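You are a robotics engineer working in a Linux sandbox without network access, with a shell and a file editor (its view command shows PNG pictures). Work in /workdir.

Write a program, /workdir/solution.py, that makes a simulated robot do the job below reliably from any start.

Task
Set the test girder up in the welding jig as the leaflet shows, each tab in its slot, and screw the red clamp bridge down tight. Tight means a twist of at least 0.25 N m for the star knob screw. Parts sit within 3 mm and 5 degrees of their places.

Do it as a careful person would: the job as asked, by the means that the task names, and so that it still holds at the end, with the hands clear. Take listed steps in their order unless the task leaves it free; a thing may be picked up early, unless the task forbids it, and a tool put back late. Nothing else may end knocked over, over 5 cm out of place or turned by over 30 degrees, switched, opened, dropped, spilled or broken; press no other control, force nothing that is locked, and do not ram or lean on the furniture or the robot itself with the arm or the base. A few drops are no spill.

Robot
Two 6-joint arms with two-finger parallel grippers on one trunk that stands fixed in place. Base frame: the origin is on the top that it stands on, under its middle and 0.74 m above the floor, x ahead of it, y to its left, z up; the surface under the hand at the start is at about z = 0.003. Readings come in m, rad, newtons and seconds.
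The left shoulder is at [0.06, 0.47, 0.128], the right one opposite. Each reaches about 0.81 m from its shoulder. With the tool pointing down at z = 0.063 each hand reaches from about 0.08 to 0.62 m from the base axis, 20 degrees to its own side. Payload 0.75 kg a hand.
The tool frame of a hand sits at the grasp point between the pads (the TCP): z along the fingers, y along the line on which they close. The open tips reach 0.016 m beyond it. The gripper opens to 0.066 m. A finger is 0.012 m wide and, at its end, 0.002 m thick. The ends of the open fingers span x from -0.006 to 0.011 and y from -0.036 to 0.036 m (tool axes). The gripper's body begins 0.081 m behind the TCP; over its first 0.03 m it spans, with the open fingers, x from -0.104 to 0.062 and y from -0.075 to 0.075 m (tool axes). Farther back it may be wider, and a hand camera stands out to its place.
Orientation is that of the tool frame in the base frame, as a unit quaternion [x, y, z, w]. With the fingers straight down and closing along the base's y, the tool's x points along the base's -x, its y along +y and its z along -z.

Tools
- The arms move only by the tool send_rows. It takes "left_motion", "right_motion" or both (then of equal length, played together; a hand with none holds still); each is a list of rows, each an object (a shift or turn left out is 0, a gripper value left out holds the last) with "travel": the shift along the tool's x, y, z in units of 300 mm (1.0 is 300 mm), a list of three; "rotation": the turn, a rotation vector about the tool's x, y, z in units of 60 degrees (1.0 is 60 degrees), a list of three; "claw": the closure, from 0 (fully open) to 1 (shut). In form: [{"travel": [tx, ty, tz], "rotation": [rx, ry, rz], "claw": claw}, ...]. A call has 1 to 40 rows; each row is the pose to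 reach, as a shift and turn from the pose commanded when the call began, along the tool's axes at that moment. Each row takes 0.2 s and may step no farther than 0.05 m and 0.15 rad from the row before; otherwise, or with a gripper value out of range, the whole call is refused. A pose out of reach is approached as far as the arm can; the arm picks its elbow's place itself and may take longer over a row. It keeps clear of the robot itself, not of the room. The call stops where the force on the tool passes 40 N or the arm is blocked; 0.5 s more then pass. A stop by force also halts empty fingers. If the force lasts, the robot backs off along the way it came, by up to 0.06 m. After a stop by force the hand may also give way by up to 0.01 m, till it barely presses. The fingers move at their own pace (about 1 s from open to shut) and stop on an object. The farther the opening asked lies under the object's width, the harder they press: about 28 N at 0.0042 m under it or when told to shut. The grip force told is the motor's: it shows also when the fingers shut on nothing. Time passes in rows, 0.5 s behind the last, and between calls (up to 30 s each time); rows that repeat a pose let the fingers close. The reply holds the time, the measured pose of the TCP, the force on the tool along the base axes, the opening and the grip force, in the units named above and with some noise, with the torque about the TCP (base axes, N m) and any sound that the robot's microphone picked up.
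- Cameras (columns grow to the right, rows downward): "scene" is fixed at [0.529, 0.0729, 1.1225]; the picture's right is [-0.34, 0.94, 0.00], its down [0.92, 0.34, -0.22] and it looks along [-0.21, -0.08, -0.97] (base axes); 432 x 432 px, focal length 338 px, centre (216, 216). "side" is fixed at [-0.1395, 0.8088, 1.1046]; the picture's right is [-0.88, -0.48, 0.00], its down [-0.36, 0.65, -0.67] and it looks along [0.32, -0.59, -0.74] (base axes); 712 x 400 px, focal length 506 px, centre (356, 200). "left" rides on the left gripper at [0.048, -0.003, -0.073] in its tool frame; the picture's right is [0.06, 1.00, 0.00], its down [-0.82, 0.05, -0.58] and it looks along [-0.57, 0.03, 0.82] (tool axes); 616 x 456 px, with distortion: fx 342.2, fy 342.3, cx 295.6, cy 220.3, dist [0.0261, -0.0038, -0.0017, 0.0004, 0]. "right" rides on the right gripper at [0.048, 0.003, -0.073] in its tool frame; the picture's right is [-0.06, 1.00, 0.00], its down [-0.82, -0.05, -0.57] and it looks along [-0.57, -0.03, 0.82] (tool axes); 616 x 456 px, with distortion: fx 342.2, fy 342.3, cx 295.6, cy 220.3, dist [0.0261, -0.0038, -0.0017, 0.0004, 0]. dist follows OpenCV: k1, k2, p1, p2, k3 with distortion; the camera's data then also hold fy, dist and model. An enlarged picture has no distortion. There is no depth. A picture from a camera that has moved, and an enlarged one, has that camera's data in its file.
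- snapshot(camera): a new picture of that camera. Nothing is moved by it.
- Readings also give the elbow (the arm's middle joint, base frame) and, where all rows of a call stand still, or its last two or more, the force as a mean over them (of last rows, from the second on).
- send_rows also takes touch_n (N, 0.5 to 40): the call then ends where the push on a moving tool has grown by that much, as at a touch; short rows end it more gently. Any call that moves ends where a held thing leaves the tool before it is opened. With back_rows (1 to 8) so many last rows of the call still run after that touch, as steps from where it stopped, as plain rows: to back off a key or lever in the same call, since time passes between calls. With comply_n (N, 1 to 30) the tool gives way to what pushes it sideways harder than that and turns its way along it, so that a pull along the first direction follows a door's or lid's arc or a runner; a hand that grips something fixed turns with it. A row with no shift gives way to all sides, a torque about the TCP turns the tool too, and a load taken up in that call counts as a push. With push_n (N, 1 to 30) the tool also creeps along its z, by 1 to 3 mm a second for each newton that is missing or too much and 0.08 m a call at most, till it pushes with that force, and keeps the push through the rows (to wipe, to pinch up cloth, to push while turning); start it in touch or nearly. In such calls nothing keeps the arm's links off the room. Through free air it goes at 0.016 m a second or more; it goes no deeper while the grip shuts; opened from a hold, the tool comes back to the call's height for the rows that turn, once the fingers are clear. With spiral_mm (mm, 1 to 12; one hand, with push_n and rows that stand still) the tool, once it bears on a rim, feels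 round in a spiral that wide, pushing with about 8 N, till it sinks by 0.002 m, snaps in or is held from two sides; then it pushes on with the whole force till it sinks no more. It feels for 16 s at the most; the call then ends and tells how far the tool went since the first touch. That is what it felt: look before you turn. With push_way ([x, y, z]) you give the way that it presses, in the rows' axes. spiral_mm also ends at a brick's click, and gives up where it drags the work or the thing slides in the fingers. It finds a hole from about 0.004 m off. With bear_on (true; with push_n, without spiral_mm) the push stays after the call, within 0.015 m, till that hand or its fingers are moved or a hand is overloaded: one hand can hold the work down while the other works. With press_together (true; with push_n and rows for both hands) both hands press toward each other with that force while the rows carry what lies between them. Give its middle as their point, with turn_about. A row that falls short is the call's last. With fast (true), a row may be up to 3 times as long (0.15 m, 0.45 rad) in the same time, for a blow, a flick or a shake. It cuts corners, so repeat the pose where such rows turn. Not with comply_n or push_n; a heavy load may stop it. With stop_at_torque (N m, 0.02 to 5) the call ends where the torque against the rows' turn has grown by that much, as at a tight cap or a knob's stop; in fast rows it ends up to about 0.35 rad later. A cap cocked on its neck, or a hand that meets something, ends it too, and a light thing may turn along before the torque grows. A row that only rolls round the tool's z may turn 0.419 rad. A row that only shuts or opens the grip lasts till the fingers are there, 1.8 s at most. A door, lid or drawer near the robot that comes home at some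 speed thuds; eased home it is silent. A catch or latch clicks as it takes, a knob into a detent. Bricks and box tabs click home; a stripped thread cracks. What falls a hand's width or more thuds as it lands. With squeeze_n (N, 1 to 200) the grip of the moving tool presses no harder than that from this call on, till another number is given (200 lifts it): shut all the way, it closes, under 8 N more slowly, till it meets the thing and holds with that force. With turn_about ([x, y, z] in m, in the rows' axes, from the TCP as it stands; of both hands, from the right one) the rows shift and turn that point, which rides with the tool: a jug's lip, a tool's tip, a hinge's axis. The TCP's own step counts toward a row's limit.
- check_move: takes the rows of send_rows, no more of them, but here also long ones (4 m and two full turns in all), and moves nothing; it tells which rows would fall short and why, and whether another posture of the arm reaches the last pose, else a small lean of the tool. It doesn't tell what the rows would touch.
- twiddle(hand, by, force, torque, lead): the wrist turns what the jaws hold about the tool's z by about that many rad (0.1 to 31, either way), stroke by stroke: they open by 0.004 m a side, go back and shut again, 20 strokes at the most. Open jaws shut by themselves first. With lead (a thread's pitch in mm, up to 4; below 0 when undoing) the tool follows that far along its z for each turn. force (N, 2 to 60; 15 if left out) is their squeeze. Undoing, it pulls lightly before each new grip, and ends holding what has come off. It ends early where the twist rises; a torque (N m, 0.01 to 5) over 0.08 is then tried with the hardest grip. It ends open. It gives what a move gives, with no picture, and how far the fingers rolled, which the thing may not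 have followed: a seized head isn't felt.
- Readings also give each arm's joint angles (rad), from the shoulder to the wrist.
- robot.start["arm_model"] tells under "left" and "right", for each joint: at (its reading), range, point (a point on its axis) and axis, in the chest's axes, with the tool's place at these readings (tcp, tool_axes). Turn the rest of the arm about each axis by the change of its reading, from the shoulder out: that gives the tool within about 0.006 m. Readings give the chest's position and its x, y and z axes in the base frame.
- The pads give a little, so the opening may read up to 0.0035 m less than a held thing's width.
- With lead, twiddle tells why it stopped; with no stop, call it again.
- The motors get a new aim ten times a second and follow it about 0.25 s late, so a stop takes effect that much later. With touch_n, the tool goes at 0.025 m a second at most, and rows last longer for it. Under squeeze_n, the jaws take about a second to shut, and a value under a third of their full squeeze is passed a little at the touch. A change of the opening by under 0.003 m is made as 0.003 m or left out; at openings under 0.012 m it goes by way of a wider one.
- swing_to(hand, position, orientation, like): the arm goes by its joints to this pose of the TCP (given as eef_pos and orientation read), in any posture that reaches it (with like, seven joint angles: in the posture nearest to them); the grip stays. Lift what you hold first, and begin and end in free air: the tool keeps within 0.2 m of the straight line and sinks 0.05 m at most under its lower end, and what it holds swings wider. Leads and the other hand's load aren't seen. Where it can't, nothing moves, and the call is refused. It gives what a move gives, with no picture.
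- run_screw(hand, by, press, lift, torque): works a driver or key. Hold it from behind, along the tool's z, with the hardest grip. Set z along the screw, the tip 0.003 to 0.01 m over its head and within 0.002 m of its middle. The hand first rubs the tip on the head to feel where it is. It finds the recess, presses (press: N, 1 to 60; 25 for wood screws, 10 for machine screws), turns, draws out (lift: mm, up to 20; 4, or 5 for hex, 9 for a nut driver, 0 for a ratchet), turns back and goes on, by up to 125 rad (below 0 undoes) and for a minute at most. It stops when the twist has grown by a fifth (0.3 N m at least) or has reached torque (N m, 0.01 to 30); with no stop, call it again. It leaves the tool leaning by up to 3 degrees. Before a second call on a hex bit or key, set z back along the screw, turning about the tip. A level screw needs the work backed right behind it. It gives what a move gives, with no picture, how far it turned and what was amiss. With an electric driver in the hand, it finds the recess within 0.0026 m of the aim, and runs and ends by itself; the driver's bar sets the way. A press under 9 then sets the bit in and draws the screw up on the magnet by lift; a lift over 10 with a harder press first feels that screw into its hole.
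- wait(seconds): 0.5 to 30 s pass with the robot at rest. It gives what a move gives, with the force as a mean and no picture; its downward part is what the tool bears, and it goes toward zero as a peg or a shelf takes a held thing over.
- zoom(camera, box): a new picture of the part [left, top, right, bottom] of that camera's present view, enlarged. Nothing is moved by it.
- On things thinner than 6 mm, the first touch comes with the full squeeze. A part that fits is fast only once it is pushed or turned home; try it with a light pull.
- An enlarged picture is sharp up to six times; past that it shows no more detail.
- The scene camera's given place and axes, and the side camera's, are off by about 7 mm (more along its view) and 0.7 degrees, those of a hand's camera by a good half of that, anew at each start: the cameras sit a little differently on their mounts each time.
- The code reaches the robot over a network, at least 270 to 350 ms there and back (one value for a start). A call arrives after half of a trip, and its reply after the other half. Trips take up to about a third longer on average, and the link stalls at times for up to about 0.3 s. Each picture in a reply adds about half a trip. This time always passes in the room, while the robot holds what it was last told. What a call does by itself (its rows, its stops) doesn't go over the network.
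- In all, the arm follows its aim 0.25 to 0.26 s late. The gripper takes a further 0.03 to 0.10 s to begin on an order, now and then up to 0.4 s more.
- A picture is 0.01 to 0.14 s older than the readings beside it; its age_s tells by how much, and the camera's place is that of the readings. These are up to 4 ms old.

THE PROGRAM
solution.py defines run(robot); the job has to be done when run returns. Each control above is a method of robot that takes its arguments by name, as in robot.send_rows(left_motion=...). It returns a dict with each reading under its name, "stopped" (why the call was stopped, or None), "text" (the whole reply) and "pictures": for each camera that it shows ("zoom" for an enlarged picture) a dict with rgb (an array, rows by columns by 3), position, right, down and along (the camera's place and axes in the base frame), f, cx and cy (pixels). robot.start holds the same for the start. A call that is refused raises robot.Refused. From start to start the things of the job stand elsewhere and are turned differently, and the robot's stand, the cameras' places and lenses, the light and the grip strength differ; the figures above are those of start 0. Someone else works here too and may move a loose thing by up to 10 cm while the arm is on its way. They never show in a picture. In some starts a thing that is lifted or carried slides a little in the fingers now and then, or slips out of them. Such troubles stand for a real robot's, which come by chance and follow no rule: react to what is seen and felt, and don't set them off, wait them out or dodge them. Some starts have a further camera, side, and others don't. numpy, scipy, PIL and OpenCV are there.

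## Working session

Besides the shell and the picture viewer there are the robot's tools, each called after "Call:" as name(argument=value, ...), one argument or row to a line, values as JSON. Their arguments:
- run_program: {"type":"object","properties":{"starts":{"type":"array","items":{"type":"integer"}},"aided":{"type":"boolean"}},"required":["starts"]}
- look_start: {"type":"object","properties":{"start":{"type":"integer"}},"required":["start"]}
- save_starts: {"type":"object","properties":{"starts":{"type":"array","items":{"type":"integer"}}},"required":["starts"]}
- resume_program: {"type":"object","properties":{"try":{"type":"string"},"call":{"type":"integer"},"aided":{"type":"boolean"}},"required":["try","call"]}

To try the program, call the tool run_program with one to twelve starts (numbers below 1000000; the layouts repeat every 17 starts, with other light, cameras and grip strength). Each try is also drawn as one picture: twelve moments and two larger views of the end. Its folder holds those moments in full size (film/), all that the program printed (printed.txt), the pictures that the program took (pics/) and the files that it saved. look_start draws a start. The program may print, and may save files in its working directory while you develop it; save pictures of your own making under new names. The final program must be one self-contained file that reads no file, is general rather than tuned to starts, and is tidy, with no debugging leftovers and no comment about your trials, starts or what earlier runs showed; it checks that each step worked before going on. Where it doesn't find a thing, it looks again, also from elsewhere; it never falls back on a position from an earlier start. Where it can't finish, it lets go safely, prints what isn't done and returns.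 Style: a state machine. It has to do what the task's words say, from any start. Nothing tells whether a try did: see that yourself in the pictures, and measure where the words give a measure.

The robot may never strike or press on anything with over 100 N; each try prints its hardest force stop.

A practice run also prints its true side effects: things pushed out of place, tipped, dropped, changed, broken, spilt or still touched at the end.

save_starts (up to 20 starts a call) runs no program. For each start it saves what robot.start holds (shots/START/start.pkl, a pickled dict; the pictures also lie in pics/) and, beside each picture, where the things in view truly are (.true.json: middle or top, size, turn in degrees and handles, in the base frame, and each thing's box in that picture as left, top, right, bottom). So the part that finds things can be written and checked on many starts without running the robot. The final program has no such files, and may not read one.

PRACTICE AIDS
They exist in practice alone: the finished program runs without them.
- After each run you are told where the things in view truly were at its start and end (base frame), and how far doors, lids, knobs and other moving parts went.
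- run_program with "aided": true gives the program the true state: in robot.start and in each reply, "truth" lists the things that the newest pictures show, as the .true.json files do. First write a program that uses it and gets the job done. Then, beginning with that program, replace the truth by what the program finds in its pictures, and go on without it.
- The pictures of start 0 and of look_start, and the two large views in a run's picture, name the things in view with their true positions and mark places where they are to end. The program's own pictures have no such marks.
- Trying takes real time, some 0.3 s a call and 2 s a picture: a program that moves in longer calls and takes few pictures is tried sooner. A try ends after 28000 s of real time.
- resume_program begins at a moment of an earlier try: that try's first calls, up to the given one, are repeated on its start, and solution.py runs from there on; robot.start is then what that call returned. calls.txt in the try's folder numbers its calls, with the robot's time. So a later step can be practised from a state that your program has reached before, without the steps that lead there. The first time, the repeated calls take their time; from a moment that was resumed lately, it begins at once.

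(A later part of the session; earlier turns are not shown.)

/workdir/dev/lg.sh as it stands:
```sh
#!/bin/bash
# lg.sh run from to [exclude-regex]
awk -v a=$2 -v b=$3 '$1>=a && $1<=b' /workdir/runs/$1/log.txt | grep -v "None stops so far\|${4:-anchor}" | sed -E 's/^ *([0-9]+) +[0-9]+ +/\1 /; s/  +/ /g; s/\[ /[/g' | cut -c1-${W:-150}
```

Call:
run_program(
  starts=[70,22,24,30],
  aided=true,
)

```text
start 70: the program ran to its end; ended at 1128 s after 431 calls; force stops 0; side effects: none; picture: runs/027_start70/film.png
truly, at the start (base frame, m): dark bottom flange middle [0.226, 0.385, 0.023], turned -90.0 degrees; bright top flange middle [0.318, 0.384, 0.023], turned -93.0 degrees; long web plate middle [0.385, 0.385, 0.04], turned -90.0 degrees; narrow stiffener middle [0.452, 0.497, 0.037], turned -90.0 degrees; narrow stiffener middle [0.452, 0.452, 0.037], turned -90.0 degrees; narrow stiffener middle [0.452, 0.407, 0.037], turned -90.0 degrees; narrow stiffener middle [0.452, 0.362, 0.037], turned -90.0 degrees; girder end plate middle [0.452, 0.317, 0.037], turned -90.0 degrees; girder end plate middle [0.452, 0.272, 0.037], turned -90.0 degrees; yellow stop disc middle [0.434, 0.054, 0.017], turned 115.0 degrees; yellow stop disc middle [0.057, -0.154, 0.017], turned -110.0 degrees; yellow stop disc middle [0.538, -0.239, 0.017], turned -77.0 degrees; yellow stop disc middle [0.095, -0.043, 0.017], turned -69.0 degrees; yellow stop disc middle [0.451, -0.038, 0.017], turned -2.0 degrees; yellow stop disc middle [0.316, -0.439, 0.017], turned -130.0 degrees; brass earth stud middle [0.452, -0.199, 0.058], turned -90.0 degrees
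truly, at the end (base frame, m): dark bottom flange middle [0.226, 0.385, 0.023], turned -90.0 degrees; bright top flange middle [0.318, 0.384, 0.023], turned -93.0 degrees; long web plate middle [0.385, 0.385, 0.04], turned -90.0 degrees; narrow stiffener middle [0.452, 0.497, 0.037], turned -90.0 degrees; narrow stiffener middle [0.361, 0.32, 0.013], turned -170.0 degrees; narrow stiffener middle [0.452, 0.407, 0.037], turned -90.0 degrees; narrow stiffener middle [0.452, 0.362, 0.037], turned -90.0 degrees; girder end plate middle [0.452, 0.317, 0.037], turned -90.0 degrees; girder end plate middle [0.452, 0.272, 0.037], turned -90.0 degrees; yellow stop disc middle [0.434, 0.054, 0.017], turned 115.0 degrees; yellow stop disc middle [0.057, -0.154, 0.017], turned -110.0 degrees; yellow stop disc middle [0.228, -0.025, 0.027], turned -20.0 degrees; yellow stop disc middle [0.095, -0.043, 0.017], turned -69.0 degrees; yellow stop disc middle [0.451, -0.038, 0.017], turned -2.0 degrees; yellow stop disc middle [0.316, -0.439, 0.017], turned -130.0 degrees; brass earth stud middle [0.452, -0.199, 0.058], turned -90.0 degrees
RESULT stiffener FAILED calls 11
Trouble: the fingers did not close on the web
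Trouble: the web can't be set as it is held
RESULT web ok calls 167
RESULT end plate ok calls 39
RESULT stop disc ok calls 47
Trouble: the stiffener is no longer where it was
RESULT stiffener FAILED calls 41

start 22: the program ran to its end; ended at 697 s after 307 calls; force stops 0; side effects: none; picture: runs/027_start22/film.png
truly, at the start (base frame, m): dark bottom flange middle [0.226, 0.385, 0.023], turned -90.0 degrees; bright top flange middle [0.32, 0.385, 0.023], turned -90.0 degrees; long web plate middle [0.385, 0.385, 0.04], turned -90.0 degrees; narrow stiffener middle [0.452, 0.497, 0.037], turned -90.0 degrees; narrow stiffener middle [0.452, 0.452, 0.037], turned -90.0 degrees; narrow stiffener middle [0.452, 0.407, 0.037], turned -90.0 degrees; narrow stiffener middle [0.452, 0.362, 0.037], turned -90.0 degrees; girder end plate middle [0.452, 0.317, 0.037], turned -90.0 degrees; girder end plate middle [0.452, 0.272, 0.037], turned -90.0 degrees; yellow stop disc middle [0.641, -0.192, 0.017], turned 68.0 degrees; yellow stop disc middle [0.471, 0.069, 0.017], turned 2.0 degrees; yellow stop disc middle [0.464, -0.097, 0.017], turned 97.0 degrees; yellow stop disc middle [0.34, -0.465, 0.017], turned -14.0 degrees; yellow stop disc middle [0.113, -0.267, 0.017], turned -76.0 degrees; yellow stop disc middle [0.234, -0.342, 0.017], turned -66.0 degrees; brass earth stud middle [0.452, -0.199, 0.058], turned -90.0 degrees
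truly, at the end (base frame, m): dark bottom flange middle [0.227, 0.385, 0.023], turned -90.0 degrees; bright top flange middle [0.32, 0.385, 0.023], turned -90.0 degrees; long web plate middle [0.385, 0.385, 0.04], turned -90.0 degrees; narrow stiffener middle [0.452, 0.497, 0.037], turned -90.0 degrees; narrow stiffener middle [0.452, 0.452, 0.037], turned -90.0 degrees; narrow stiffener middle [0.452, 0.407, 0.037], turned -90.0 degrees; narrow stiffener middle [0.452, 0.362, 0.037], turned -90.0 degrees; girder end plate middle [0.453, 0.317, 0.037], turned -90.0 degrees; girder end plate middle [0.452, 0.272, 0.037], turned -90.0 degrees; yellow stop disc middle [0.641, -0.192, 0.017], turned 68.0 degrees; yellow stop disc middle [0.471, 0.069, 0.017], turned 2.0 degrees; yellow stop disc middle [0.464, -0.097, 0.017], turned 97.0 degrees; yellow stop disc middle [0.34, -0.465, 0.017], turned -14.0 degrees; yellow stop disc middle [0.113, -0.267, 0.017], turned -76.0 degrees; yellow stop disc middle [0.234, -0.342, 0.017], turned -66.0 degrees; brass earth stud middle [0.328, -0.075, 0.042], turned -161.0 degrees
RESULT end plate ok calls 68
RESULT stiffener FAILED calls 24
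RESULT brass stud ok calls 39
RESULT bottom flange ok calls 43
RESULT web ok calls 6

start 24: the program ran to its end; ended at 897 s after 273 calls; force stops 0; side effects: none; picture: runs/027_start24/film.png
truly, at the start (base frame, m): dark bottom flange middle [0.226, 0.385, 0.023], turned -90.0 degrees; bright top flange middle [0.316, 0.385, 0.023], turned -90.0 degrees; long web plate middle [0.385, 0.385, 0.04], turned -90.0 degrees; narrow stiffener middle [0.452, 0.497, 0.037], turned -90.0 degrees; narrow stiffener middle [0.452, 0.407, 0.037], turned -90.0 degrees; narrow stiffener middle [0.452, 0.362, 0.037], turned -90.0 degrees; girder end plate middle [0.452, 0.317, 0.037], turned -90.0 degrees; girder end plate middle [0.452, 0.272, 0.037], turned -90.0 degrees; yellow stop disc middle [0.092, -0.21, 0.017], turned 105.0 degrees; yellow stop disc middle [0.628, -0.272, 0.017], turned 99.0 degrees; yellow stop disc middle [0.39, -0.083, 0.017], turned -135.0 degrees; yellow stop disc middle [0.558, -0.293, 0.017], turned 29.0 degrees; yellow stop disc middle [0.419, -0.007, 0.017], turned 177.0 degrees; yellow stop disc middle [0.224, -0.467, 0.017], turned -23.0 degrees; brass earth stud middle [0.452, -0.199, 0.058], turned -90.0 degrees; red clamp bridge middle [0.116, -0.328, 0.043], turned -106.0 degrees
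truly, at the end (base frame, m): dark bottom flange middle [0.226, 0.385, 0.023], turned -90.0 degrees; bright top flange middle [0.316, 0.385, 0.023], turned -90.0 degrees; long web plate middle [0.385, 0.384, 0.04], turned -90.0 degrees; narrow stiffener middle [0.452, 0.497, 0.037], turned -90.0 degrees; narrow stiffener middle [0.404, 0.351, 0.019], turned 180.0 degrees; narrow stiffener middle [0.452, 0.362, 0.037], turned -90.0 degrees; girder end plate middle [0.311, 0.266, 0.038], turned -93.0 degrees; girder end plate middle [0.452, 0.272, 0.037], turned -90.0 degrees; yellow stop disc middle [0.092, -0.21, 0.017], turned 105.0 degrees; yellow stop disc middle [0.628, -0.272, 0.017], turned 99.0 degrees; yellow stop disc middle [0.457, -0.06, 0.017], turned -138.0 degrees; yellow stop disc middle [0.558, -0.293, 0.017], turned 29.0 degrees; yellow stop disc middle [0.419, -0.007, 0.017], turned 177.0 degrees; yellow stop disc middle [0.224, -0.467, 0.017], turned -23.0 degrees; brass earth stud middle [0.452, -0.199, 0.058], turned -90.0 degrees; red clamp bridge middle [0.116, -0.328, 0.043], turned -106.0 degrees
RESULT web ok calls 16
RESULT stiffener FAILED calls 40
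Trouble: the star knob screw can't be set as it is held
RESULT star knob screw ok calls 70
                             ~^^^^^^^^^^^^^^
  File "/workdir/dev/tracer.py", line 167, in _
    try: r=old(s)
           ~~~^^^
  File "/workdir/src/i_job.py", line 154, in grasp
    raise Trouble(f"the {part.name} is no longer where it was")
a_geom.Trouble: the stop disc is no longer where it was

RESULT end plate FAILED calls 26

start 30: the program ran to its end; ended at 556 s after 233 calls; force stops 0; side effects: none; picture: runs/027_start30/film.png
truly, at the start (base frame, m): dark bottom flange middle [0.225, 0.384, 0.023], turned -87.0 degrees; bright top flange middle [0.316, 0.385, 0.023], turned -90.0 degrees; long web plate middle [0.385, 0.385, 0.04], turned -90.0 degrees; narrow stiffener middle [0.452, 0.497, 0.037], turned -90.0 degrees; narrow stiffener middle [0.452, 0.452, 0.037], turned -90.0 degrees; narrow stiffener middle [0.452, 0.407, 0.037], turned -90.0 degrees; narrow stiffener middle [0.452, 0.362, 0.037], turned -90.0 degrees; girder end plate middle [0.452, 0.317, 0.037], turned -90.0 degrees; girder end plate middle [0.452, 0.272, 0.037], turned -90.0 degrees; yellow stop disc middle [0.405, 0.076, 0.017], turned -131.0 degrees; yellow stop disc middle [0.589, -0.281, 0.017], turned -79.0 degrees; yellow stop disc middle [0.427, -0.13, 0.017], turned -58.0 degrees; yellow stop disc middle [0.124, -0.133, 0.017], turned -158.0 degrees; yellow stop disc middle [0.135, -0.242, 0.017], turned -160.0 degrees; yellow stop disc middle [0.263, -0.48, 0.017], turned -151.0 degrees; brass earth stud middle [0.452, -0.199, 0.058], turned -90.0 degrees
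truly, at the end (base frame, m): dark bottom flange middle [0.225, 0.384, 0.023], turned -87.0 degrees; bright top flange middle [0.314, 0.385, 0.023], turned -90.0 degrees; long web plate middle [0.385, 0.385, 0.04], turned -90.0 degrees; narrow stiffener middle [0.452, 0.497, 0.037], turned -90.0 degrees; narrow stiffener middle [0.452, 0.452, 0.037], turned -90.0 degrees; narrow stiffener middle [0.452, 0.407, 0.037], turned -90.0 degrees; narrow stiffener middle [0.452, 0.362, 0.037], turned -90.0 degrees; girder end plate middle [0.452, 0.317, 0.037], turned -90.0 degrees; girder end plate middle [0.452, 0.272, 0.037], turned -90.0 degrees; yellow stop disc middle [0.405, 0.076, 0.017], turned -131.0 degrees; yellow stop disc middle [0.589, -0.281, 0.017], turned -79.0 degrees; yellow stop disc middle [0.399, -0.05, 0.021], turned 60.0 degrees; yellow stop disc middle [0.124, -0.133, 0.017], turned -158.0 degrees; yellow stop disc middle [0.135, -0.242, 0.017], turned -160.0 degrees; yellow stop disc middle [0.263, -0.48, 0.017], turned -151.0 degrees; brass earth stud middle [0.452, -0.199, 0.058], turned -90.0 degrees
 File "/workdir/dev/exp5.py", line 27, in trial
    if q is not None: job.travel(arm,q)
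                      ~~~~~~~~~~^^^^^^^
  File "/workdir/src/h_crew.py", line 34, in travel
    raise Trouble(f"there is no free way for the {arm.hand} arm")
a_geom.Trouble: there is no free way for the left arm

RESULT clamp bridge ok calls 44
RESULT end plate ok calls 55
lf.play(commands[1:])
    ~~~~~~~~~^^^^^^^^^^^^^^
  File "/workdir/src/e_arm.py", line 227, in play
    raise Trouble(f"the {self.hand} arm stopped: {cut}")
a_geom.Trouble: the right arm stopped: stopped in row 5 (right hand): the held thing left the tool; the commanded pose is now the measured one

RESULT top flange ok calls 6
```

```bash
cd /workdir; for s in 70 22 24 30; do echo "--- $s"; grep -E "DROP|RESULT|find |TROUBLE|== (offer|put_back|search)|NO PICK|NOT THERE|cpu" runs/027_start$s/log.txt | awk '$1>60' | sed -E 's/^ *([0-9]+) +[0-9]+ +/\1 /; s/  +/ /g; s/\[ /[/g' | cut -c1-130 | uniq -f1 | head -42; done
```

```text
--- 70
65 DROP stiffener from [377.6 278.2 105.4]
68 == search 
71 find stiffener 4.1s 0.60[365. 329. 11.] t72 ERR [1. -0. -2.5] tilt 90/72
71 cpu 12 s
71 == search 
73 cpu 12 s
73 == search 
74 cpu 12 s
74 == search 
75 cpu 12 s
75 == search 
76 cpu 12 s
76 == search 
77 cpu 12 s
77 == search 
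78 RESULT stiffener FAILED calls 11
91 DROP web from [343.8 257.2 97. ]
94 == search 
97 find web 5.6s
99 find web 5.3s 0.64[377. 277. 29.] t94 ERR [1.2 -0.3 -1.2] tilt 95/85
99 cpu 11 s
113 == offer 
148 !! TROUBLE the fingers did not close on the web
152 == offer 
152 !! TROUBLE the web can't be set as it is held
153 == put_back 
158 == search 
161 find web 4.8s 0.82[274. -216. 27.] t89 ERR [-0.1 1.3 -2.1] tilt 90/90
175 == offer 
260 RESULT web ok calls 167
272 DROP end plate from [455.2 276.5 65.6]
275 == search 
278 find end plate 4.9s 0.77[455. 277. 25.] t1 ERR [-0.1 -0.8 -15.2] tilt 0/1
313 RESULT end plate ok calls 39
315 find stop disc 1.4s 0.92[539. -235. 28.] t0 ERR [0.1 -1.3 1. ] tilt 0/0
326 DROP stop disc from [433.6 -120.4 81.5]
329 == search 
332 find stop disc 1.7s 0.89[433. -120. 27.] t0 ERR [-0. -0.4 0.4] tilt 0/0
334 find stop disc 1.5s 0.87[433. -120. 27.] t0 ERR [0.3 -0.3 -0.1] tilt 0/0
375 RESULT stop disc ok calls 47
388 DROP stiffener from [455.3 411.1 67.4]
391 == search 
--- 22
66 DROP end plate from [382.5 208.7 104.1]
69 == search 
72 find end plate 4.7s
74 find end plate 4.7s 0.68[433. 237. 6.] t81 ERR [1.8 -0.9 -3.5] tilt 80/81
74 cpu 10 s
95 == search 
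136 RESULT end plate ok calls 68
148 DROP stiffener from [455.9 419.5 67. ]
151 == search 
154 find stiffener 4.9s
156 find stiffener 5.1s
158 find stiffener 4.1s
160 find stiffener 3.9s
162 find stiffener 3.6s 0.44[282. -122. 30.] t90 ERR [-184.2 -491.3 -6.8] tilt 0/90
162 cpu 23 s
162 == search 
163 find clamp bridge 1.6s 0.84[177. -128. 78.] t0 
164 == search 
166 find clamp bridge 1.6s 0.84[177. -128. 78.] t0 
166 == search 
168 find clamp bridge 1.4s 0.83[177. -129. 78.] t0 
168 == search 
170 find clamp bridge 1.4s 0.84[177. -129. 78.] t0 
170 == search 
172 find clamp bridge 1.6s 0.84[177. -129. 78.] t0 
172 == search 
174 find clamp bridge 1.3s 0.84[177. -128. 78.] t0 
174 RESULT stiffener FAILED calls 24
176 find brass stud 0.8s 0.64[461. -189. 79.] t0 ERR [-0. -0.3 -0.8] tilt 0/1
187 DROP brass stud from [389.3 -85.6 153.5]
190 == search 
193 find brass stud 2.7s
195 find brass stud 1.9s 0.53[370. -70. 44.] t40 ERR [-0.3 0.1 -0.9] tilt 42/41
197 find brass stud 1.5s 0.51[370. -70. 43.] t42 ERR [-0.5 0.3 -1.7] tilt 42/42
228 RESULT brass stud ok calls 39
241 DROP bottom flange from [239.7 325.8 75.4]
244 == search 
247 find bottom flange 1.8s 0.92[240. 326. 22.] t1 ERR [1. -0.1 -1.5] tilt 0/1
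286 RESULT bottom flange ok calls 43
299 DROP web from [388.3 394.9 78.2]
302 == search 
305 find web 6.7s 0.82[390. 395. 39.] t0 ERR [1.3 0.3 -0.8] tilt 0/0
--- 24
66 DROP web from [380.9 392.7 69.5]
69 == search 
72 find web 5.8s
74 find web 5.2s
76 find web 5.0s
78 find web 5.3s
80 find web 5.0s
82 find web 5.4s 0.51[382. 392. 40.] t0 ERR [-0.3 0.9 -0.3] tilt 0/0
82 cpu 33 s
84 RESULT web ok calls 16
97 DROP stiffener from [406.1 325.5 103.3]
100 == search 
103 find stiffener 4.8s
105 find stiffener 4.4s
106 find stiffener 4.1s
108 find stiffener 4.2s
110 find stiffener 3.7s
112 find stiffener 4.7s 0.46[397. 396. 66.] t3 ERR [-3.4 38.3 43.7] tilt 90/3
112 cpu 27 s
114 find stiffener 1.4s
114 find stiffener 3.4s
116 find stiffener 1.3s
116 find stiffener 3.3s
116 cpu 11 s
116 == search 
127 find stiffener 19.4s
129 find stiffener 4.0s
131 find stiffener 4.2s
133 find stiffener 3.6s
135 find stiffener 3.9s 0.70[543. -152. 61.] t1 ERR [89.4 -521.8 20.7] tilt 0/1
135 cpu 37 s
135 cpu 29 s
135 == search 
136 cpu 29 s
136 == search 
137 cpu 29 s
137 == search 
138 cpu 29 s
138 == search 
139 RESULT stiffener FAILED calls 40
141 find star knob screw 2.5s 0.64[236. -324. 17.] t82 
152 DROP star knob screw from [249.7 -180.4 94.9]
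--- 30
70 find clamp bridge 1.5s 0.87[512. -401. 79.] t0 
80 DROP clamp bridge from [446.6 -263.9 128.8]
83 == search 
86 find clamp bridge 1.4s 0.81[472. -262. 84.] t8 
88 find clamp bridge 1.5s 0.75[471. -258. 83.] t15 
126 RESULT clamp bridge ok calls 44
139 DROP end plate from [412.5 215.4 101.9]
142 == search 
145 find end plate 4.6s 0.42[357. -53. 32.] t8 ERR [-63.2 -266.6 -4.3] tilt 0/8
148 find end plate 1.3s
148 find end plate 3.5s
150 find end plate 1.2s
150 find end plate 3.0s
150 cpu 10 s
150 == search 
160 find end plate 21.3s 0.81[412. 215. 36.] t0 ERR [-0.8 0.1 -0.3] tilt 0/0
160 cpu 22 s
196 RESULT end plate ok calls 55
198 find stop disc 1.6s 0.80[444. -120. 27.] t0 ERR [-0. 0.1 0.2] tilt 0/0
225 DROP top flange from [323.8 394.6 38.9]
228 == search 
231 find top flange 2.1s 0.95[326. 395. 19.] t0 ERR [1. 1.1 -4.5] tilt 0/0
233 RESULT top flange ok calls 6
```

View /workdir/runs/027_start70/film.png

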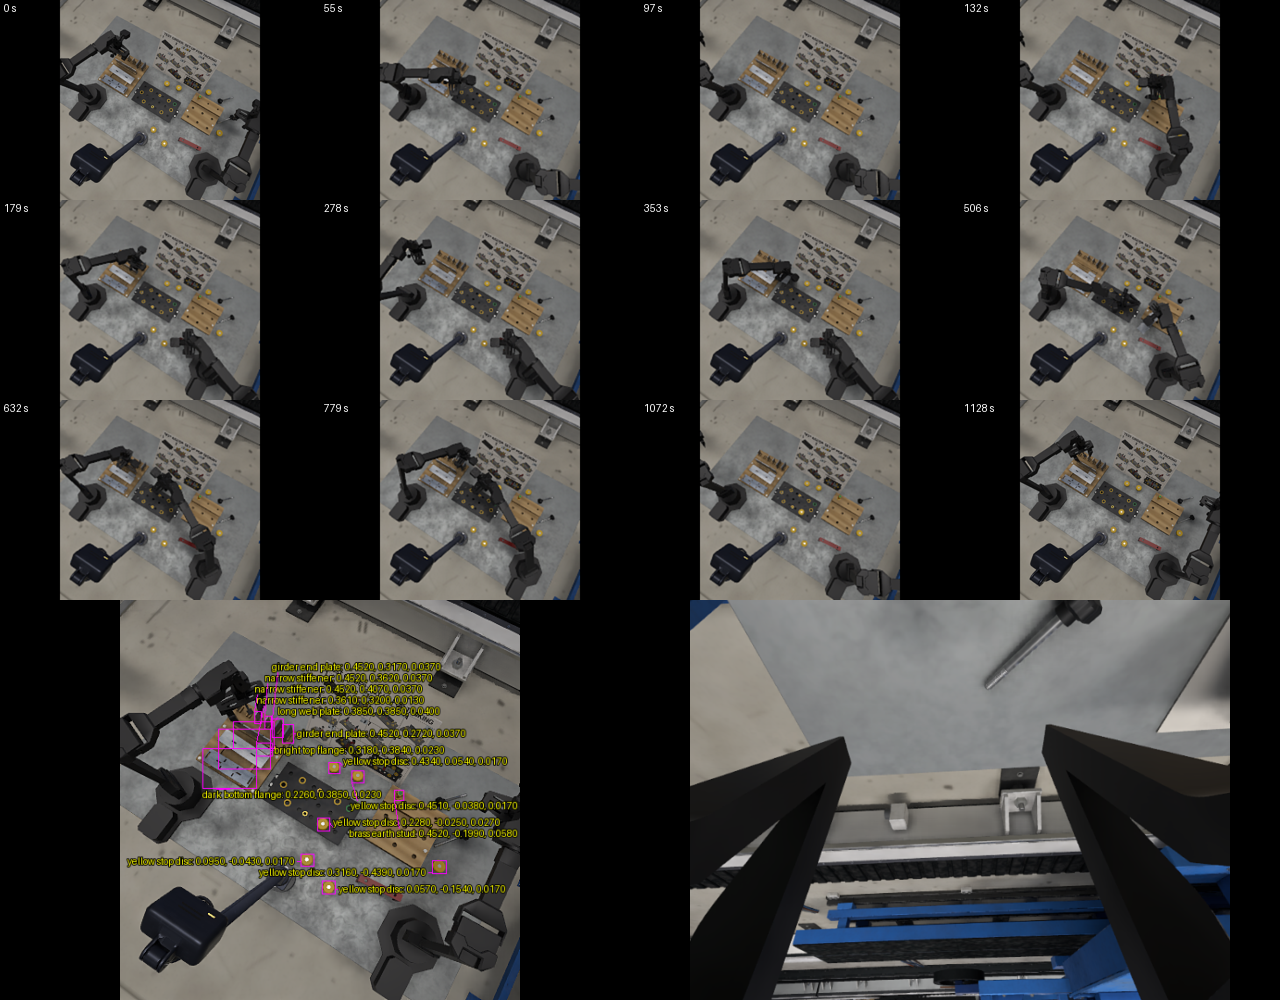

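```bash
cd /workdir; W=170 dev/lg.sh 027_start70 100 160 "anchor\|follow" | head -70; cat dev/show.py | head -40
```

```text
101 track l bottom flange True g0 m56 s0.81 a53 st0.3 [-0.5 -0.2 0. ] [0.1 0.2 0.1]° at [229.4 391.8 23. ] ERR [0.2 -0.2 -0. ] tilt 0/0
101 track l top flange True g0 m41 s0.83 a40 st1.3 [-2.1 0. 0.2] [-0.2 1. 0.1]° at [321.5 389.9 19.6] ERR [0.3 -0.7 -3.4] tilt 0/1
101 track l end plate True g0 m7 s0.60 a14 st0.2 [0. -0. -0.] [0.1 -0.1 0.2]° at [455.4 277.7 39.9] ERR [0.7 -0.3 0.1] tilt 0/0
101 track l end plate True g0 m14 s0.66 a23 st0.2 [0. 0.2 -0.1] [0.2 -0.1 0.3]° at [455.7 322.8 39.7] ERR [0.7 -0.1 -0.1] tilt 0/0
101 track l stiffener True g0 m1 s0.47 a14 st0.9 [-1.5 0.4 -0. ] [0.4 1. 0.1]° at [455. 368. 39.5] ERR [-0.2 0.1 -0.3] tilt 0/1
101 track l stiffener None g0 m-inf s0.00 a0 st0.0 at [456.1 412.9 39.5] ERR [0.8 -0. -0.3] tilt 0/0
101 track l stiffener None g0 m-inf s0.00 a0 st0.0 at [365.2 330.8 11.3] ERR [1.3 1.8 -2.5] tilt 90/74
101 track l web True g0 m80/77 s0.70 a82 st0.7 [-0.4 0.1 0.2] [-0.9 0.5 -0.2]° at [376.6 277.1 28.8] ERR [0.8 -0.3 -1.3] tilt 95/85
101 == grasp left web [377. 277. 29.] -> rack [159. 0. 10.] lean 18/-1 cost 15.7
103 claw left 66.0 -> 66.0 moved [-0.1 0.3 -0.4] [0.1 0.1 0. ]°
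104 track l web True g0 m96/88 s0.73 a95 st0.4 [-0.2 -0.2 -0.3] [0.1 -0.5 -0. ]° at [376.4 276.8 28.8] ERR [0.7 -0.5 -1.3] tilt 95/85
110 advance left 4 short 0.1 miss [-0.1 -0.3 0.1] [-0.2 0.1 -0.3]° w66.0 F [1. -2. 4.]
111 claw left 0.0 -> 59.7 moved [0. 0.3 -0.5] [0.1 -0.1 0.1]°
112 == carry 
113 track l web True g0 m114/109/106/105 s0.80 a104 st1.0 [0. -0.9 0.1] [-0.2 0.1 0.2]° at [377.4 277.1 75.2] ERR [0.7 -0.3 -0.9] tilt 94/85
113 HOLD [-0. -0.2 -0.4] [0.1 -0.3 -0.2]°
113 == offer 
114 == carry 
115 track l web True g0 m101/97/12/93 s0.74 a98 st1.2 [-0.7 0.2 0.4] [-0.1 -0.3 0.2]° at [396.4 0.8 144.6] ERR [-0.2 -0.5 -0.5] tilt 46/46
115 HOLD [-0.2 0.6 0. ] [-0.1 0.4 0. ]°
115 == offer 
116 == carry 
117 track l web True g0 m86/82/25/78 s0.69 a90 st1.4 [0.6 0. 0.7] [-0.2 -0. -0.1]° at [401.3 99.9 149.5] ERR [0.3 -0.3 0.5] tilt 135/45
117 HOLD [-0.7 -1.7 -0.4] [0.2 -0. -0. ]°
117 == offer 
118 == carry 
119 track l web True g0 m102/97/25/94 s0.76 a100 st2.6 [0.1 -0.8 0.8] [-0.2 0. -0. ]° at [400.7 0.6 148.4] ERR [0.2 -0.7 -0.6] tilt 45/45
119 HOLD [0.7 1.6 0. ] [-0.2 -0.1 -0.1]°
119 == offer 
120 == carry 
121 track l web True g0 m95/91/-11/87 s0.72 a95 st1.3 [0.7 -0.2 0.3] [-0.1 -0. -0.2]° at [400.6 97.7 151. ] ERR [0.7 -0.5 -0. ] tilt 135/45
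121 HOLD [-0.7 -0.9 0.6] [0.1 0.2 0.1]°
121 == offer 
122 == carry 
123 track l web True g0 m107/103/25/100 s0.77 a102 st1.5 [0. 0.1 0.8] [-0. 0.1 -0.1]° at [399.1 -0.2 147.5] ERR [0.6 -0.4 -0.5] tilt 45/45
123 HOLD [1. 1.8 0. ] [-0. -0.2 0.4]°
123 == offer 
123 == grasp right web [399. -0. 148.] -> rack [159. 0. 10.] lean 45/-1 cost 15.7
125 claw right 18.0 -> 17.6 moved [0.7 0.3 0.6] [0.1 0.2 -0.4]°
126 track r web True g0 m56/50 s0.71 a58 st0.6 [0.5 -0.7 -0.2] [-0. 0. -0.2]° at [399.5 -0.8 147.3] ERR [-0. -0.1 -0.7] tilt 45/45
131 advance right 4 short 0.4 miss [-0.4 0.3 0.8] [0.2 -0.5 0.3]° w17.6 F [-8. -8. -1.]
132 claw right 0.0 -> 4.8 moved [0.6 -0.1 -0.6] [-0. 0. -0.1]°
134 claw left 66.0 -> 66.0 moved [-0.1 0.1 0.1] [0. 0.2 0.2]°
135 == carry 
136 track r web True g1 m72/75/18/72 s0.74 a78 st2.3 [2.3 0.9 -4.8] [-2.4 -1.7 -1.5]° at [400.2 1.9 134.4] ERR [-0.4 2.6 -7.6] tilt 45/43
136 HOLD [-4.1 -6.2 8.4] [1.9 -2.9 -0.1]°
136 == offer 
137 == carry 
138 track r web True g3 m-28/-0/9/37 s0.67 a56 st4.4 [-9. 30.1 -1.1] [-1.9 0.7 3.6]° at [310.7 -171.2 205.8] ERR [-5.3 38.2 3.8] tilt 83/84
138 HOLD [-15.3 3.3 28.5] [-3.1 -2.5 0.1]°
138 == offer 
138 == grasp left web [311. -171. 206.] -> rack [159. 0. 10.] lean 86/20 cost 15.7
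141 claw left 18.0 -> 18.4 moved [0.1 -0.1 -1.5] [0. 0.3 -0.1]°
142 track l web True g0 m58/57 s0.67 a66 st3.7 [2.5 -11.9 -3.2] [0. 0.4 -0.2]° at [313.1 -183. 202.6] ERR [-0.7 27.3 0.6] tilt 83/84
147 advance left 4 short 0.3 miss [-0.4 0.2 1.3] [-0. -0.5 -0.2]° w18.4 F [-6. 11. 1.]
148 claw left 0.0 -> 0.0 moved [-0. -0.2 0.1] [-0.1 0. 0. ]°
148 !! TROUBLE the fingers did not close on the web
148 == recover 
149 call wait {'seconds': 1} None 
150 claw left 18.0 -> 18.0 moved [0. 0. 0.] [-0. 0.2 0. ]°
151 == carry 
152 track r web True g0 m50/47/7/42 s0.64 a55 st1.0 [-0.3 0.2 -0.7] [-0.3 -0. 0. ]° at [307.3 -171.1 207.7] ERR [-6.7 39.3 4.7] tilt 83/85
152 HOLD [-1.4 0.4 0.4] [-0.3 0.2 -0.2]°
152 == offer 
152 !! TROUBLE the web can't be set as it is held
152 == recover 
153 call wait {'seconds': 1} None 
153 == put_back 
154 call send_rows {'push_n': 3, 'push_way': [0.43, 0.9, 0.11]} None 
155 sync right OK [0.6 -0.1 -1.8] [-0.3 0.5 -0.2]°
"""show.py run out cols size item...   item = call[:raw]; draws the last fit of that call, cropped round the part"""
import sys,glob,os; sys.path[:0]=['/workdir/dev']
import tracer; from tracer import *
from util import draw,mont,filepic
def picfile(run,n):
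    calls=[int(l.split()[0]) for l in open(f'/workdir/runs/{run}/calls.txt') if l.split()[-1] in('snapshot','zoom')]
    fs=sorted([f for f in glob.glob(f'/workdir/runs/{run}/pics/*.png') if not os.path.basename(f).startswith('000')],key=lambda f:int(os.path.basename(f).split('_')[0]))
    return fs[calls.index(n)-len(calls)]
def view_of(run,f):
    d=load(f); v=d['view']; n=int(os.path.basename(f)[:4])
    p=filepic(picfile(run,n)); w=View(p); v.rgb,v.smooth,v.grain=w.rgb,w.smooth,w.grain
    return d,v
def crop(run,item,size,half=None):
    n,*opt=item.split(':'); tag=[o for o in opt if o not in('raw','all','full')]
    fs=sorted(glob.glob(f'/workdir/runs/{run}/fit/{int(n):04d}_{tag[0] if tag else "track"}*.pkl'),key=lambda f:('seated' not in f,os.path.getmtime(f))) or glob.glob(f'/workdir/runs/{run}/fit/{int(n):04d}_*.pkl')
    d,v=view_of(run,fs[-1]); B=d['bodies']; sc=3
    v.rgb0=v.rgb; g=np.clip(v.rgb/255,0,1)**0.65*255; v.rgb=g
    if 'raw' in opt or not B: im=cv2.resize(g[:,:,::-1].astype(np.uint8),None,fx=sc,fy=sc,interpolation=cv2.INTER_CUBIC)
    elif 'all' in opt: im=draw(v,[b for b in B+d['others'] if len(b.shape.samples)],[],sc)
    else: im=draw(v,B,d['others'],sc)
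    if B and 'full' not in opt:
        px=v.project(apply(B[0].pose,B[0].shape.hull))*sc; px=np.clip(px,0,(im.shape[1],im.shape[0])); c=(px.min(0)+px.max(0))/2; h=min(np.ptp(px,axis=0).max()*0.62+20,im.shape[0]/2)
        c=np.clip(c,h,(im.shape[1]-h,im.shape[0]-h)); im=im[int(c[1]-h):int(c[1]+h),int(c[0]-h):int(c[0]+h)]
    return cv2.resize(im,(size,size*im.shape[0]//im.shape[1]),interpolation=cv2.INTER_AREA)
if __name__=='__main__':
    run,cols,size=sys.argv[1],int(sys.argv[2]),int(sys.argv[3]); items=sys.argv[4:]
    mont([crop(run,i,size) for i in items],'/tmp/s.png',cols,None,items)
```

```bash
cd /workdir; python dev/show.py 027_start70 3 440 126:full 136:full 138:full 142:full 152:full 71:find:full:raw; W=170 dev/lg.sh 027_start70 160 262 "anchor\|follow\|track l [sebt]\|track r [sebt]" | cut -c1-150 | grep -E "web|TROUBLE|==|claw" | head -60
```

```text
160 claw right 66.0 -> 66.0 moved [0.4 -0.3 1.2] [-0.1 -0.3 0.5]°
161 find web 4.8s 0.82[274. -216. 27.] t89 ERR [-0.1 1.3 -2.1] tilt 90/90
161 == choose 
161 == inspect right web [274. -216. 27.] -> rack [159. 0. 10.] lean 0/-1 cost 8.6
163 track r web True g0 m76/72 s0.70 a78 st0.8 [-0.8 -0.8 -0. ] [-0. 0.6 0.3]° at [272.6 -216.7 26.9] ERR [-1. 0.5 -2.1] tilt 90/90
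163 == grasp right web [273. -217. 27.] -> rack [159. 0. 10.] lean 0/-1 cost 8.6
165 claw right 66.0 -> 66.0 moved [-0.2 -0.1 -0.3] [0. -0. 0.1]°
166 track r web True g0 m76/69 s0.72 a78 st0.5 [0.2 -0.3 0.9] [-0. -0.1 0. ]° at [272.8 -217. 27.8] ERR [-0.8 0.2 -1.2] tilt 90/90
173 claw right 0.0 -> 59.7 moved [-0.1 -0.2 -0.4] [-0. -0.1 -0. ]°
174 == carry 
175 track r web True g0 m46/46/44/43 s0.64 a60 st3.1 [0.7 -0.2 -2.3] [0.9 3.5 -0. ]° at [272.4 -217.1 43. ] ERR [-0.2 0.1 -0.1] tilt 90/90
175 == offer 
177 == carry 
178 track r web True g1 m-31/74/39/72 s0.79 a81 st3.8 [-0.2 5.6 -3.5] [-1.9 -7.9 -7.7]° at [398. 3.5 140.1] ERR [-0.5 -0.8 0.1] tilt 134/46
178 == offer 
179 == carry 
180 track r web True g0 m62/57/14/54 s0.67 a69 st1.3 [0.2 0.3 0.6] [-0. -0. -0.1]° at [399.8 -0.8 205.5] ERR [0.3 -0. -0.5] tilt 134/46
180 == offer 
180 == grasp left web [400. -1. 206.] -> rack [159. 0. 10.] lean 47/10 cost 8.6
182 claw left 18.0 -> 18.0 moved [0.2 -0.4 0.9] [-0.1 -0.2 -0. ]°
183 track l web True g1 m24/31 s0.56 a53 st1.0 [-1.3 -2.9 3.8] [0.9 0.2 -1.5]° at [397.9 -3.2 209. ] ERR [-2.6 -2.4 -3. ] tilt 135/45
189 claw left 0.0 -> 4.8 moved [-1. -2.2 2.3] [-0.3 -0.4 -0.3]°
191 claw right 66.0 -> 66.0 moved [-0. -0.1 -0.5] [-0.1 0. 0. ]°
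193 == carry 
194 track l web True g1 m70/78/35/76 s0.73 a80 st1.7 [0.8 3.8 3.9] [-0.6 0.3 0. ]° at [395.6 -1. 208.6] ERR [-6. -1.3 -0.4] tilt 135/45
198 track l+r web True g2 m-59/-27/17/-42 s0.43 a89 st6.4 [2.5 -0.2 11. ] [5.3 -0.6 0.9]° at [392.4 393.9 89. ] ERR [-0.8 1.6 4. ] tilt 178/5
198 == line_up 
202 track l+r web True g1 m96/110/106/107 s0.63 a140 st5.9 [2.4 -4.3 -3.5] [-0.8 0.4 -0.9]° at [391.3 388. 57.6] ERR [0.1 -0.3 -0.5] tilt 180/1
207 track l+r web True g0 m153/145/143/141 s0.68 a152 st2.1 [-0.1 1.4 -0.3] [0.4 0.2 -0.4]° at [388.6 391.9 58.4] ERR [0.4 0.6 -0.6] tilt 179/1
210 track l+r web True g0 m134/128/126/123 s0.63 a140 st0.6 [-0.2 0.3 -0.3] [0.1 -0.1 0. ]° at [388.8 392.1 58.8] ERR [0.5 1.8 -1.3] tilt 180/0
210 == insert 
215 track l+r web True g0 m121/117/115/115 s0.65 a127 st2.6 [0.7 -0.1 0.3] [0.1 1.9 0.1]° at [389.8 391.3 44.5] ERR [0.5 2. -1.5] tilt 179/1
218 track l+r web True g0 m122/119/118/117 s0.61 a137 st3.0 [-0.5 -1.2 0.3] [-0.3 -1.8 -0.3]° at [389.1 390.2 57.7] ERR [0.9 1.9 -1.3] tilt 180/0
218 == line_up 
223 track l+r web True g0 m132/128/126/124 s0.63 a139 st1.5 [-0.4 0.1 -0.9] [0.1 -0. -0. ]° at [388.5 391.3 58.2] ERR [1.2 2. -1.8] tilt 180/0
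223 == insert 
230 track l+r web True g0 m131/133/132/130 s0.69 a131 st2.8 [-0.3 -1.2 1.2] [-1.2 -0.1 0.2]° at [387.8 390. 44.3] ERR [0.6 0.8 -1.7] tilt 179/1
233 track l+r web True g0 m141/136/135/134 s0.66 a144 st2.1 [0.1 -1.2 1.3] [0.6 -0. -0.1]° at [388.4 389.3 60.7] ERR [0.2 1. -0.4] tilt 179/1
233 == line_up 
236 track l+r web True g0 m139/137/133/132 s0.65 a143 st1.8 [-0. 0.4 -1.3] [0.1 0.3 -0.2]° at [389.1 392.2 57.5] ERR [0.9 2. -1.6] tilt 179/1
240 track l+r web True g0 m139/134/132/130 s0.65 a142 st0.5 [-0.1 0.2 -0.2] [0. 0.1 -0.1]° at [388.2 391.9 59.7] ERR [1. 2.6 -1.3] tilt 180/0
244 track l+r web True g0 m120/116/114/112 s0.60 a133 st1.1 [0. -0.8 -0.3] [-0.1 0. -0. ]° at [389.4 391.1 59.5] ERR [1.1 2.8 -1.5] tilt 180/0
244 == insert 
252 track l+r web True g0 m107/106/104/103 s0.63 a115 st1.3 [0.1 0.6 0.6] [0.6 0. 0.1]° at [388.5 395.4 38.7] ERR [0.3 3.1 -1.3] tilt 179/1
252 == release 
254 claw left 23.0 -> 22.7 moved [0. -0.1 -0. ] [-0. -0. 0.]°
255 == verify 
257 track l+r web True g1 m57/59/47/47 s0.49 a95 st3.0 [0.9 -0.5 -59.4] [-1.1 -179.5 -1.2]° at [389.3 394.2 39.7] ERR [1. 2.9 -0.3] tilt 180/1
257 VERIFY web not seated [0.5 3.4 -0.2] [0.5 -0.2 -0.2]°
257 == choose 
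257 == inspect left web [389. 394. 40.] -> rack [159. 0. 10.] lean 0/0 cost 0.2
259 claw left 66.0 -> 66.0 moved [-0.1 -0.1 -0.1] [-0. -0. -0.]°
260 track l web True g0 m50/47 s0.69 a55 st1.5 [0. -3.2 -0.2] [-0.5 0.1 0.1]° at [389.4 391.3 39.6] ERR [1.2 0. -0.5] tilt 180/0
260 == choose 
260 RESULT web ok calls 167
262 track l web True g0 m21 s0.60 a32 st0.5 [-0.7 0.6 -0. ] [0.3 0.1 -0.1]° at [388.8 391.7 39.9] ERR [0.5 0.4 -0.1] tilt 180/0
262 == grasp left end plate [455. 278. 40.] -> rack [226. -112. 10.] lean 0/0 cost 0.0
```

View /tmp/s.png

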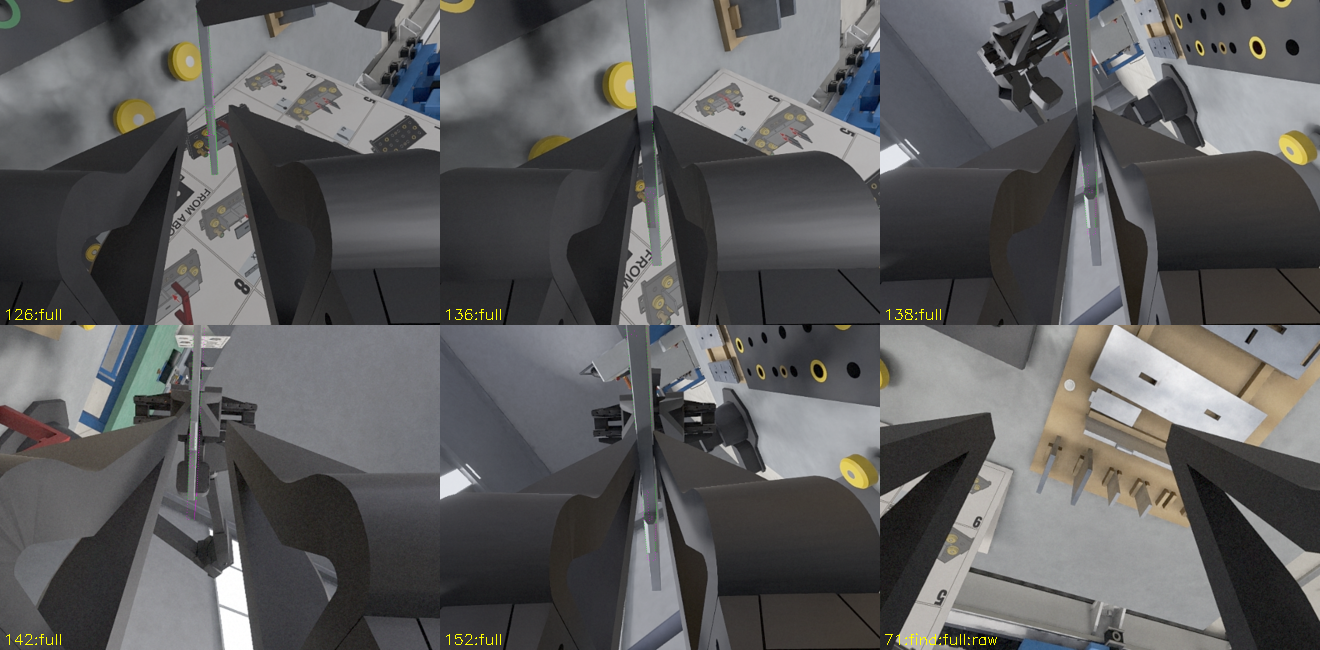

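```bash
cd /workdir; python dev/show.py 027_start22 3 440 154:find:full:raw 156:find:full:raw 158:find:full:raw; cp /tmp/s.png /tmp/s1.png; python dev/show.py 027_start24 3 440 72:find:full:raw 74:find:full:raw 82:find:full:raw 103:find:full:raw 105:find:full:raw 112:find:full:raw; python -c "
import cv2,numpy as np
cv2.imwrite('/tmp/s.png',np.vstack([cv2.imread('/tmp/s1.png'),cv2.imread('/tmp/s.png')]))"
```

```text
(no output)
```

View /tmp/s.png

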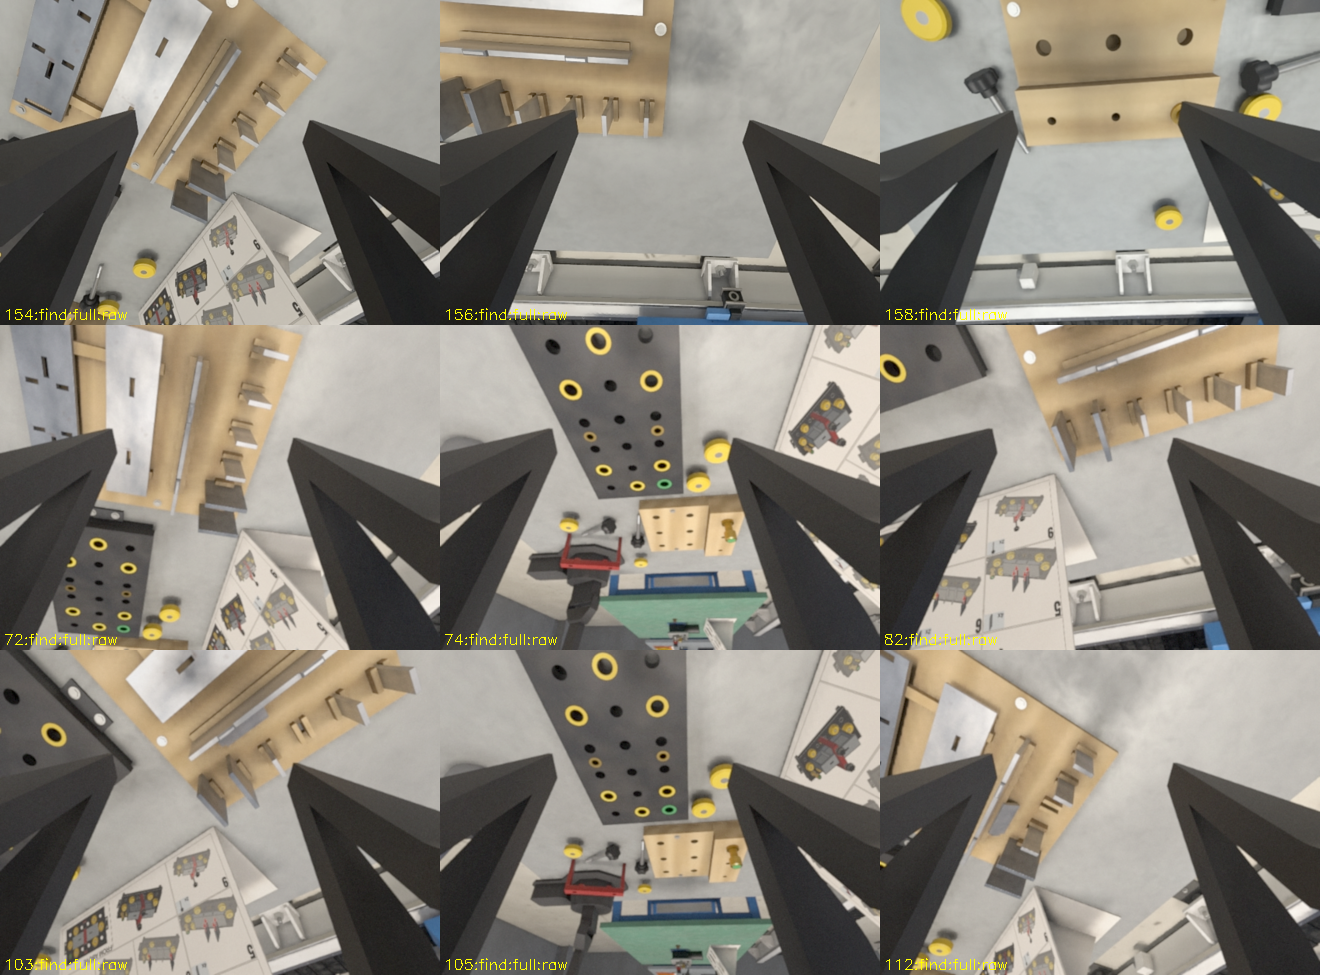

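```bash
cd /workdir; f(){ W=150 dev/lg.sh $1 $2 $3 "anchor\|follow\|advance\|GAUGE\|sync" | grep -E "$4|TROUBLE|==|VERIFY" | grep -v "== choose" | sed -E 's/ g[0-9] m[-0-9inf/]+//; s/ st[0-9.]+ .*° at/ at/' | uniq -f1 | head -$5; echo; }; f 027_start70 391 431 "(find|track .) stiffener" 22; f 027_start22 74 112 "(find|track .+) end plate" 26;  f 027_start24 152 190 "screw" 22; f 027_start24 240 275 "(find|DROP) end plate" 14
```

```text
391 == search 
394 find stiffener 3.6s 0.60[336. 235. 34.] t88 ERR [-30.1 -92.2 20.9] tilt 90/89
394 == inspect left stiffener [336. 235. 34.] -> rack [226. 22. 10.] lean 1/-1 cost 15.2
396 track l stiffener False s0.19 a8 st1.4 at [335.7 234.6 34. ] ERR [-30.1 -92.2 20.9] tilt 90/89
396 find stiffener 0.9s
396 find stiffener 2.2s 0.44[353. 301. 47.] t6 ERR [-10.4 -25.3 30.8] tilt 90/7
396 track l stiffener True s0.51 a10 at [350.9 299.7 51.1] ERR [-12.6 -26.6 35.3] tilt 90/7
396 == grasp left stiffener [351. 300. 51.] -> rack [226. 22. 10.] lean 7/0 cost 0.1
399 track l stiffener False s0.30 a11 st1.9 at [350.9 299.7 51.1] ERR [-12.6 -26.6 35.3] tilt 90/7
399 !! TROUBLE the stiffener is no longer where it was
399 == recover 
400 == inspect left stiffener [351. 300. 51.] -> rack [226. 22. 10.] lean 7/0 cost 0.1
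403 track l stiffener False s0.04 a1 st0.9 at [350.9 299.7 51.1] ERR [-12.6 -26.6 35.3] tilt 90/7
403 find stiffener 0.6s
403 find stiffener 1.3s
405 track l stiffener False s0.07 a2 st0.5 at [350.9 299.7 51.1] ERR [-12.6 -26.6 35.3] tilt 90/7
405 find stiffener 0.6s
405 find stiffener 1.4s
405 == search 
416 find stiffener 10.4s
419 find stiffener 1.8s
423 find stiffener 1.9s

74 find end plate 4.7s 0.68[433. 237. 6.] t81 ERR [1.8 -0.9 -3.5] tilt 80/81
74 == inspect left end plate [433. 237. 6.] -> table [469. 200. 3.] lean 8/0 cost 13.2
76 track l end plate True s0.68 a43 at [431.2 238.2 9.9] ERR [-0.1 0.4 0.3] tilt 80/80
76 == grasp left end plate [431. 238. 10.] -> table [469. 200. 3.] lean 9/0 cost 2.3
79 track l end plate True s0.60 a49 at [431.9 237. 7.3] ERR [0.5 -0.8 -2.2] tilt 80/81
86 == carry 
87 track l end plate True s0.81 a70 at [430.9 238.3 77.6] ERR [-0.4 0.5 0. ] tilt 80/80
88 == set_down 
91 == release 
94 == verify 
95 track l end plate True s0.90 a72 at [457. 282.7 39.7] ERR [0.3 0.4 -0.2] tilt 0/0
95 track l end plate True s0.72 a69 at [461.1 170.2 1.2] ERR [0.1 0.5 -2. ] tilt 90/90
95 VERIFY end plate not seated [-1.2 -0.3 -1.7] [-0. -0.9 -0.3]°
95 == search 
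96 track l end plate True s0.72 a68 at [461.1 170.1 1.3] ERR [0.1 0.4 -1.8] tilt 90/90
96 == inspect left end plate [461. 170. 3.] -> rack [226. -68. 10.] lean 29/60 cost 5.2
98 track l end plate True s0.64 a43 at [461.4 168.8 3.2] ERR [0.4 -0.9 -0. ] tilt 90/90
98 == grasp left end plate [461. 169. 3.] -> rack [226. -68. 10.] lean 29/60 cost 5.2
101 track l end plate True s0.77 a83 at [461.4 169.8 1.2] ERR [0.4 0.1 -1.9] tilt 90/89
109 == carry 
110 track l end plate True s0.77 a77 at [463.3 167.7 20.8] ERR [0.3 -0. -0.4] tilt 90/90

152 DROP star knob screw from [249.7 -180.4 94.9]
154 == recover 
155 == search 
158 find star knob screw 5.7s 0.77[158. -69. 22.] t81 
158 == inspect right star knob screw [158. -69. 22.] -> block [0. -76. 103.] lean 8/81 cost 11.2
160 find star knob screw 2.5s 0.69[157. -67. 19.] t82 
160 track r star knob screw True s0.65 a51 at [157.4 -67.2 19.3] 
160 == grasp right star knob screw [158. -68. 21.] -> block [0. -76. 103.] lean 5/81 cost 11.4
163 track r star knob screw True s0.65 a42 at [157.7 -67.4 19.7] 
171 == carry 
172 track r star knob screw True s0.67 a31 at [157. -67.1 48.9] 
172 == offer 
172 !! TROUBLE the star knob screw can't be set as it is held
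172 == recover 
173 == put_back 
174 == set_down 
178 == release 
181 == verify 
182 track r star knob screw False s0.27 a28 st2.2 at [145.3 -56.5 19.9] 
185 find star knob screw 2.4s 0.71[138. -49. 19.] t84 
185 track r star knob screw True s0.66 a40 at [137.9 -48.9 19.5] 
185 VERIFY star knob screw not seated [-6.2 9.3 1.5] [-1.2 0.6 4.7]°

245 DROP end plate from [413. 271.2 108.9]
247 == recover 
248 == search 
251 find end plate 6.0s
253 find end plate 4.8s
256 find end plate 4.5s
258 find end plate 5.2s
260 find end plate 5.3s
262 find end plate 4.2s
264 find end plate 5.2s
266 find end plate 4.1s 0.42[519. 208. 31.] t82 ERR [69.5 -74.2 -6.3] tilt 0/83
266 == search 
271 find end plate 1.3s 0.58[548. 213. 58.] t9 ERR [97.8 -67.2 18.5] tilt 0/10
271 == search 
```

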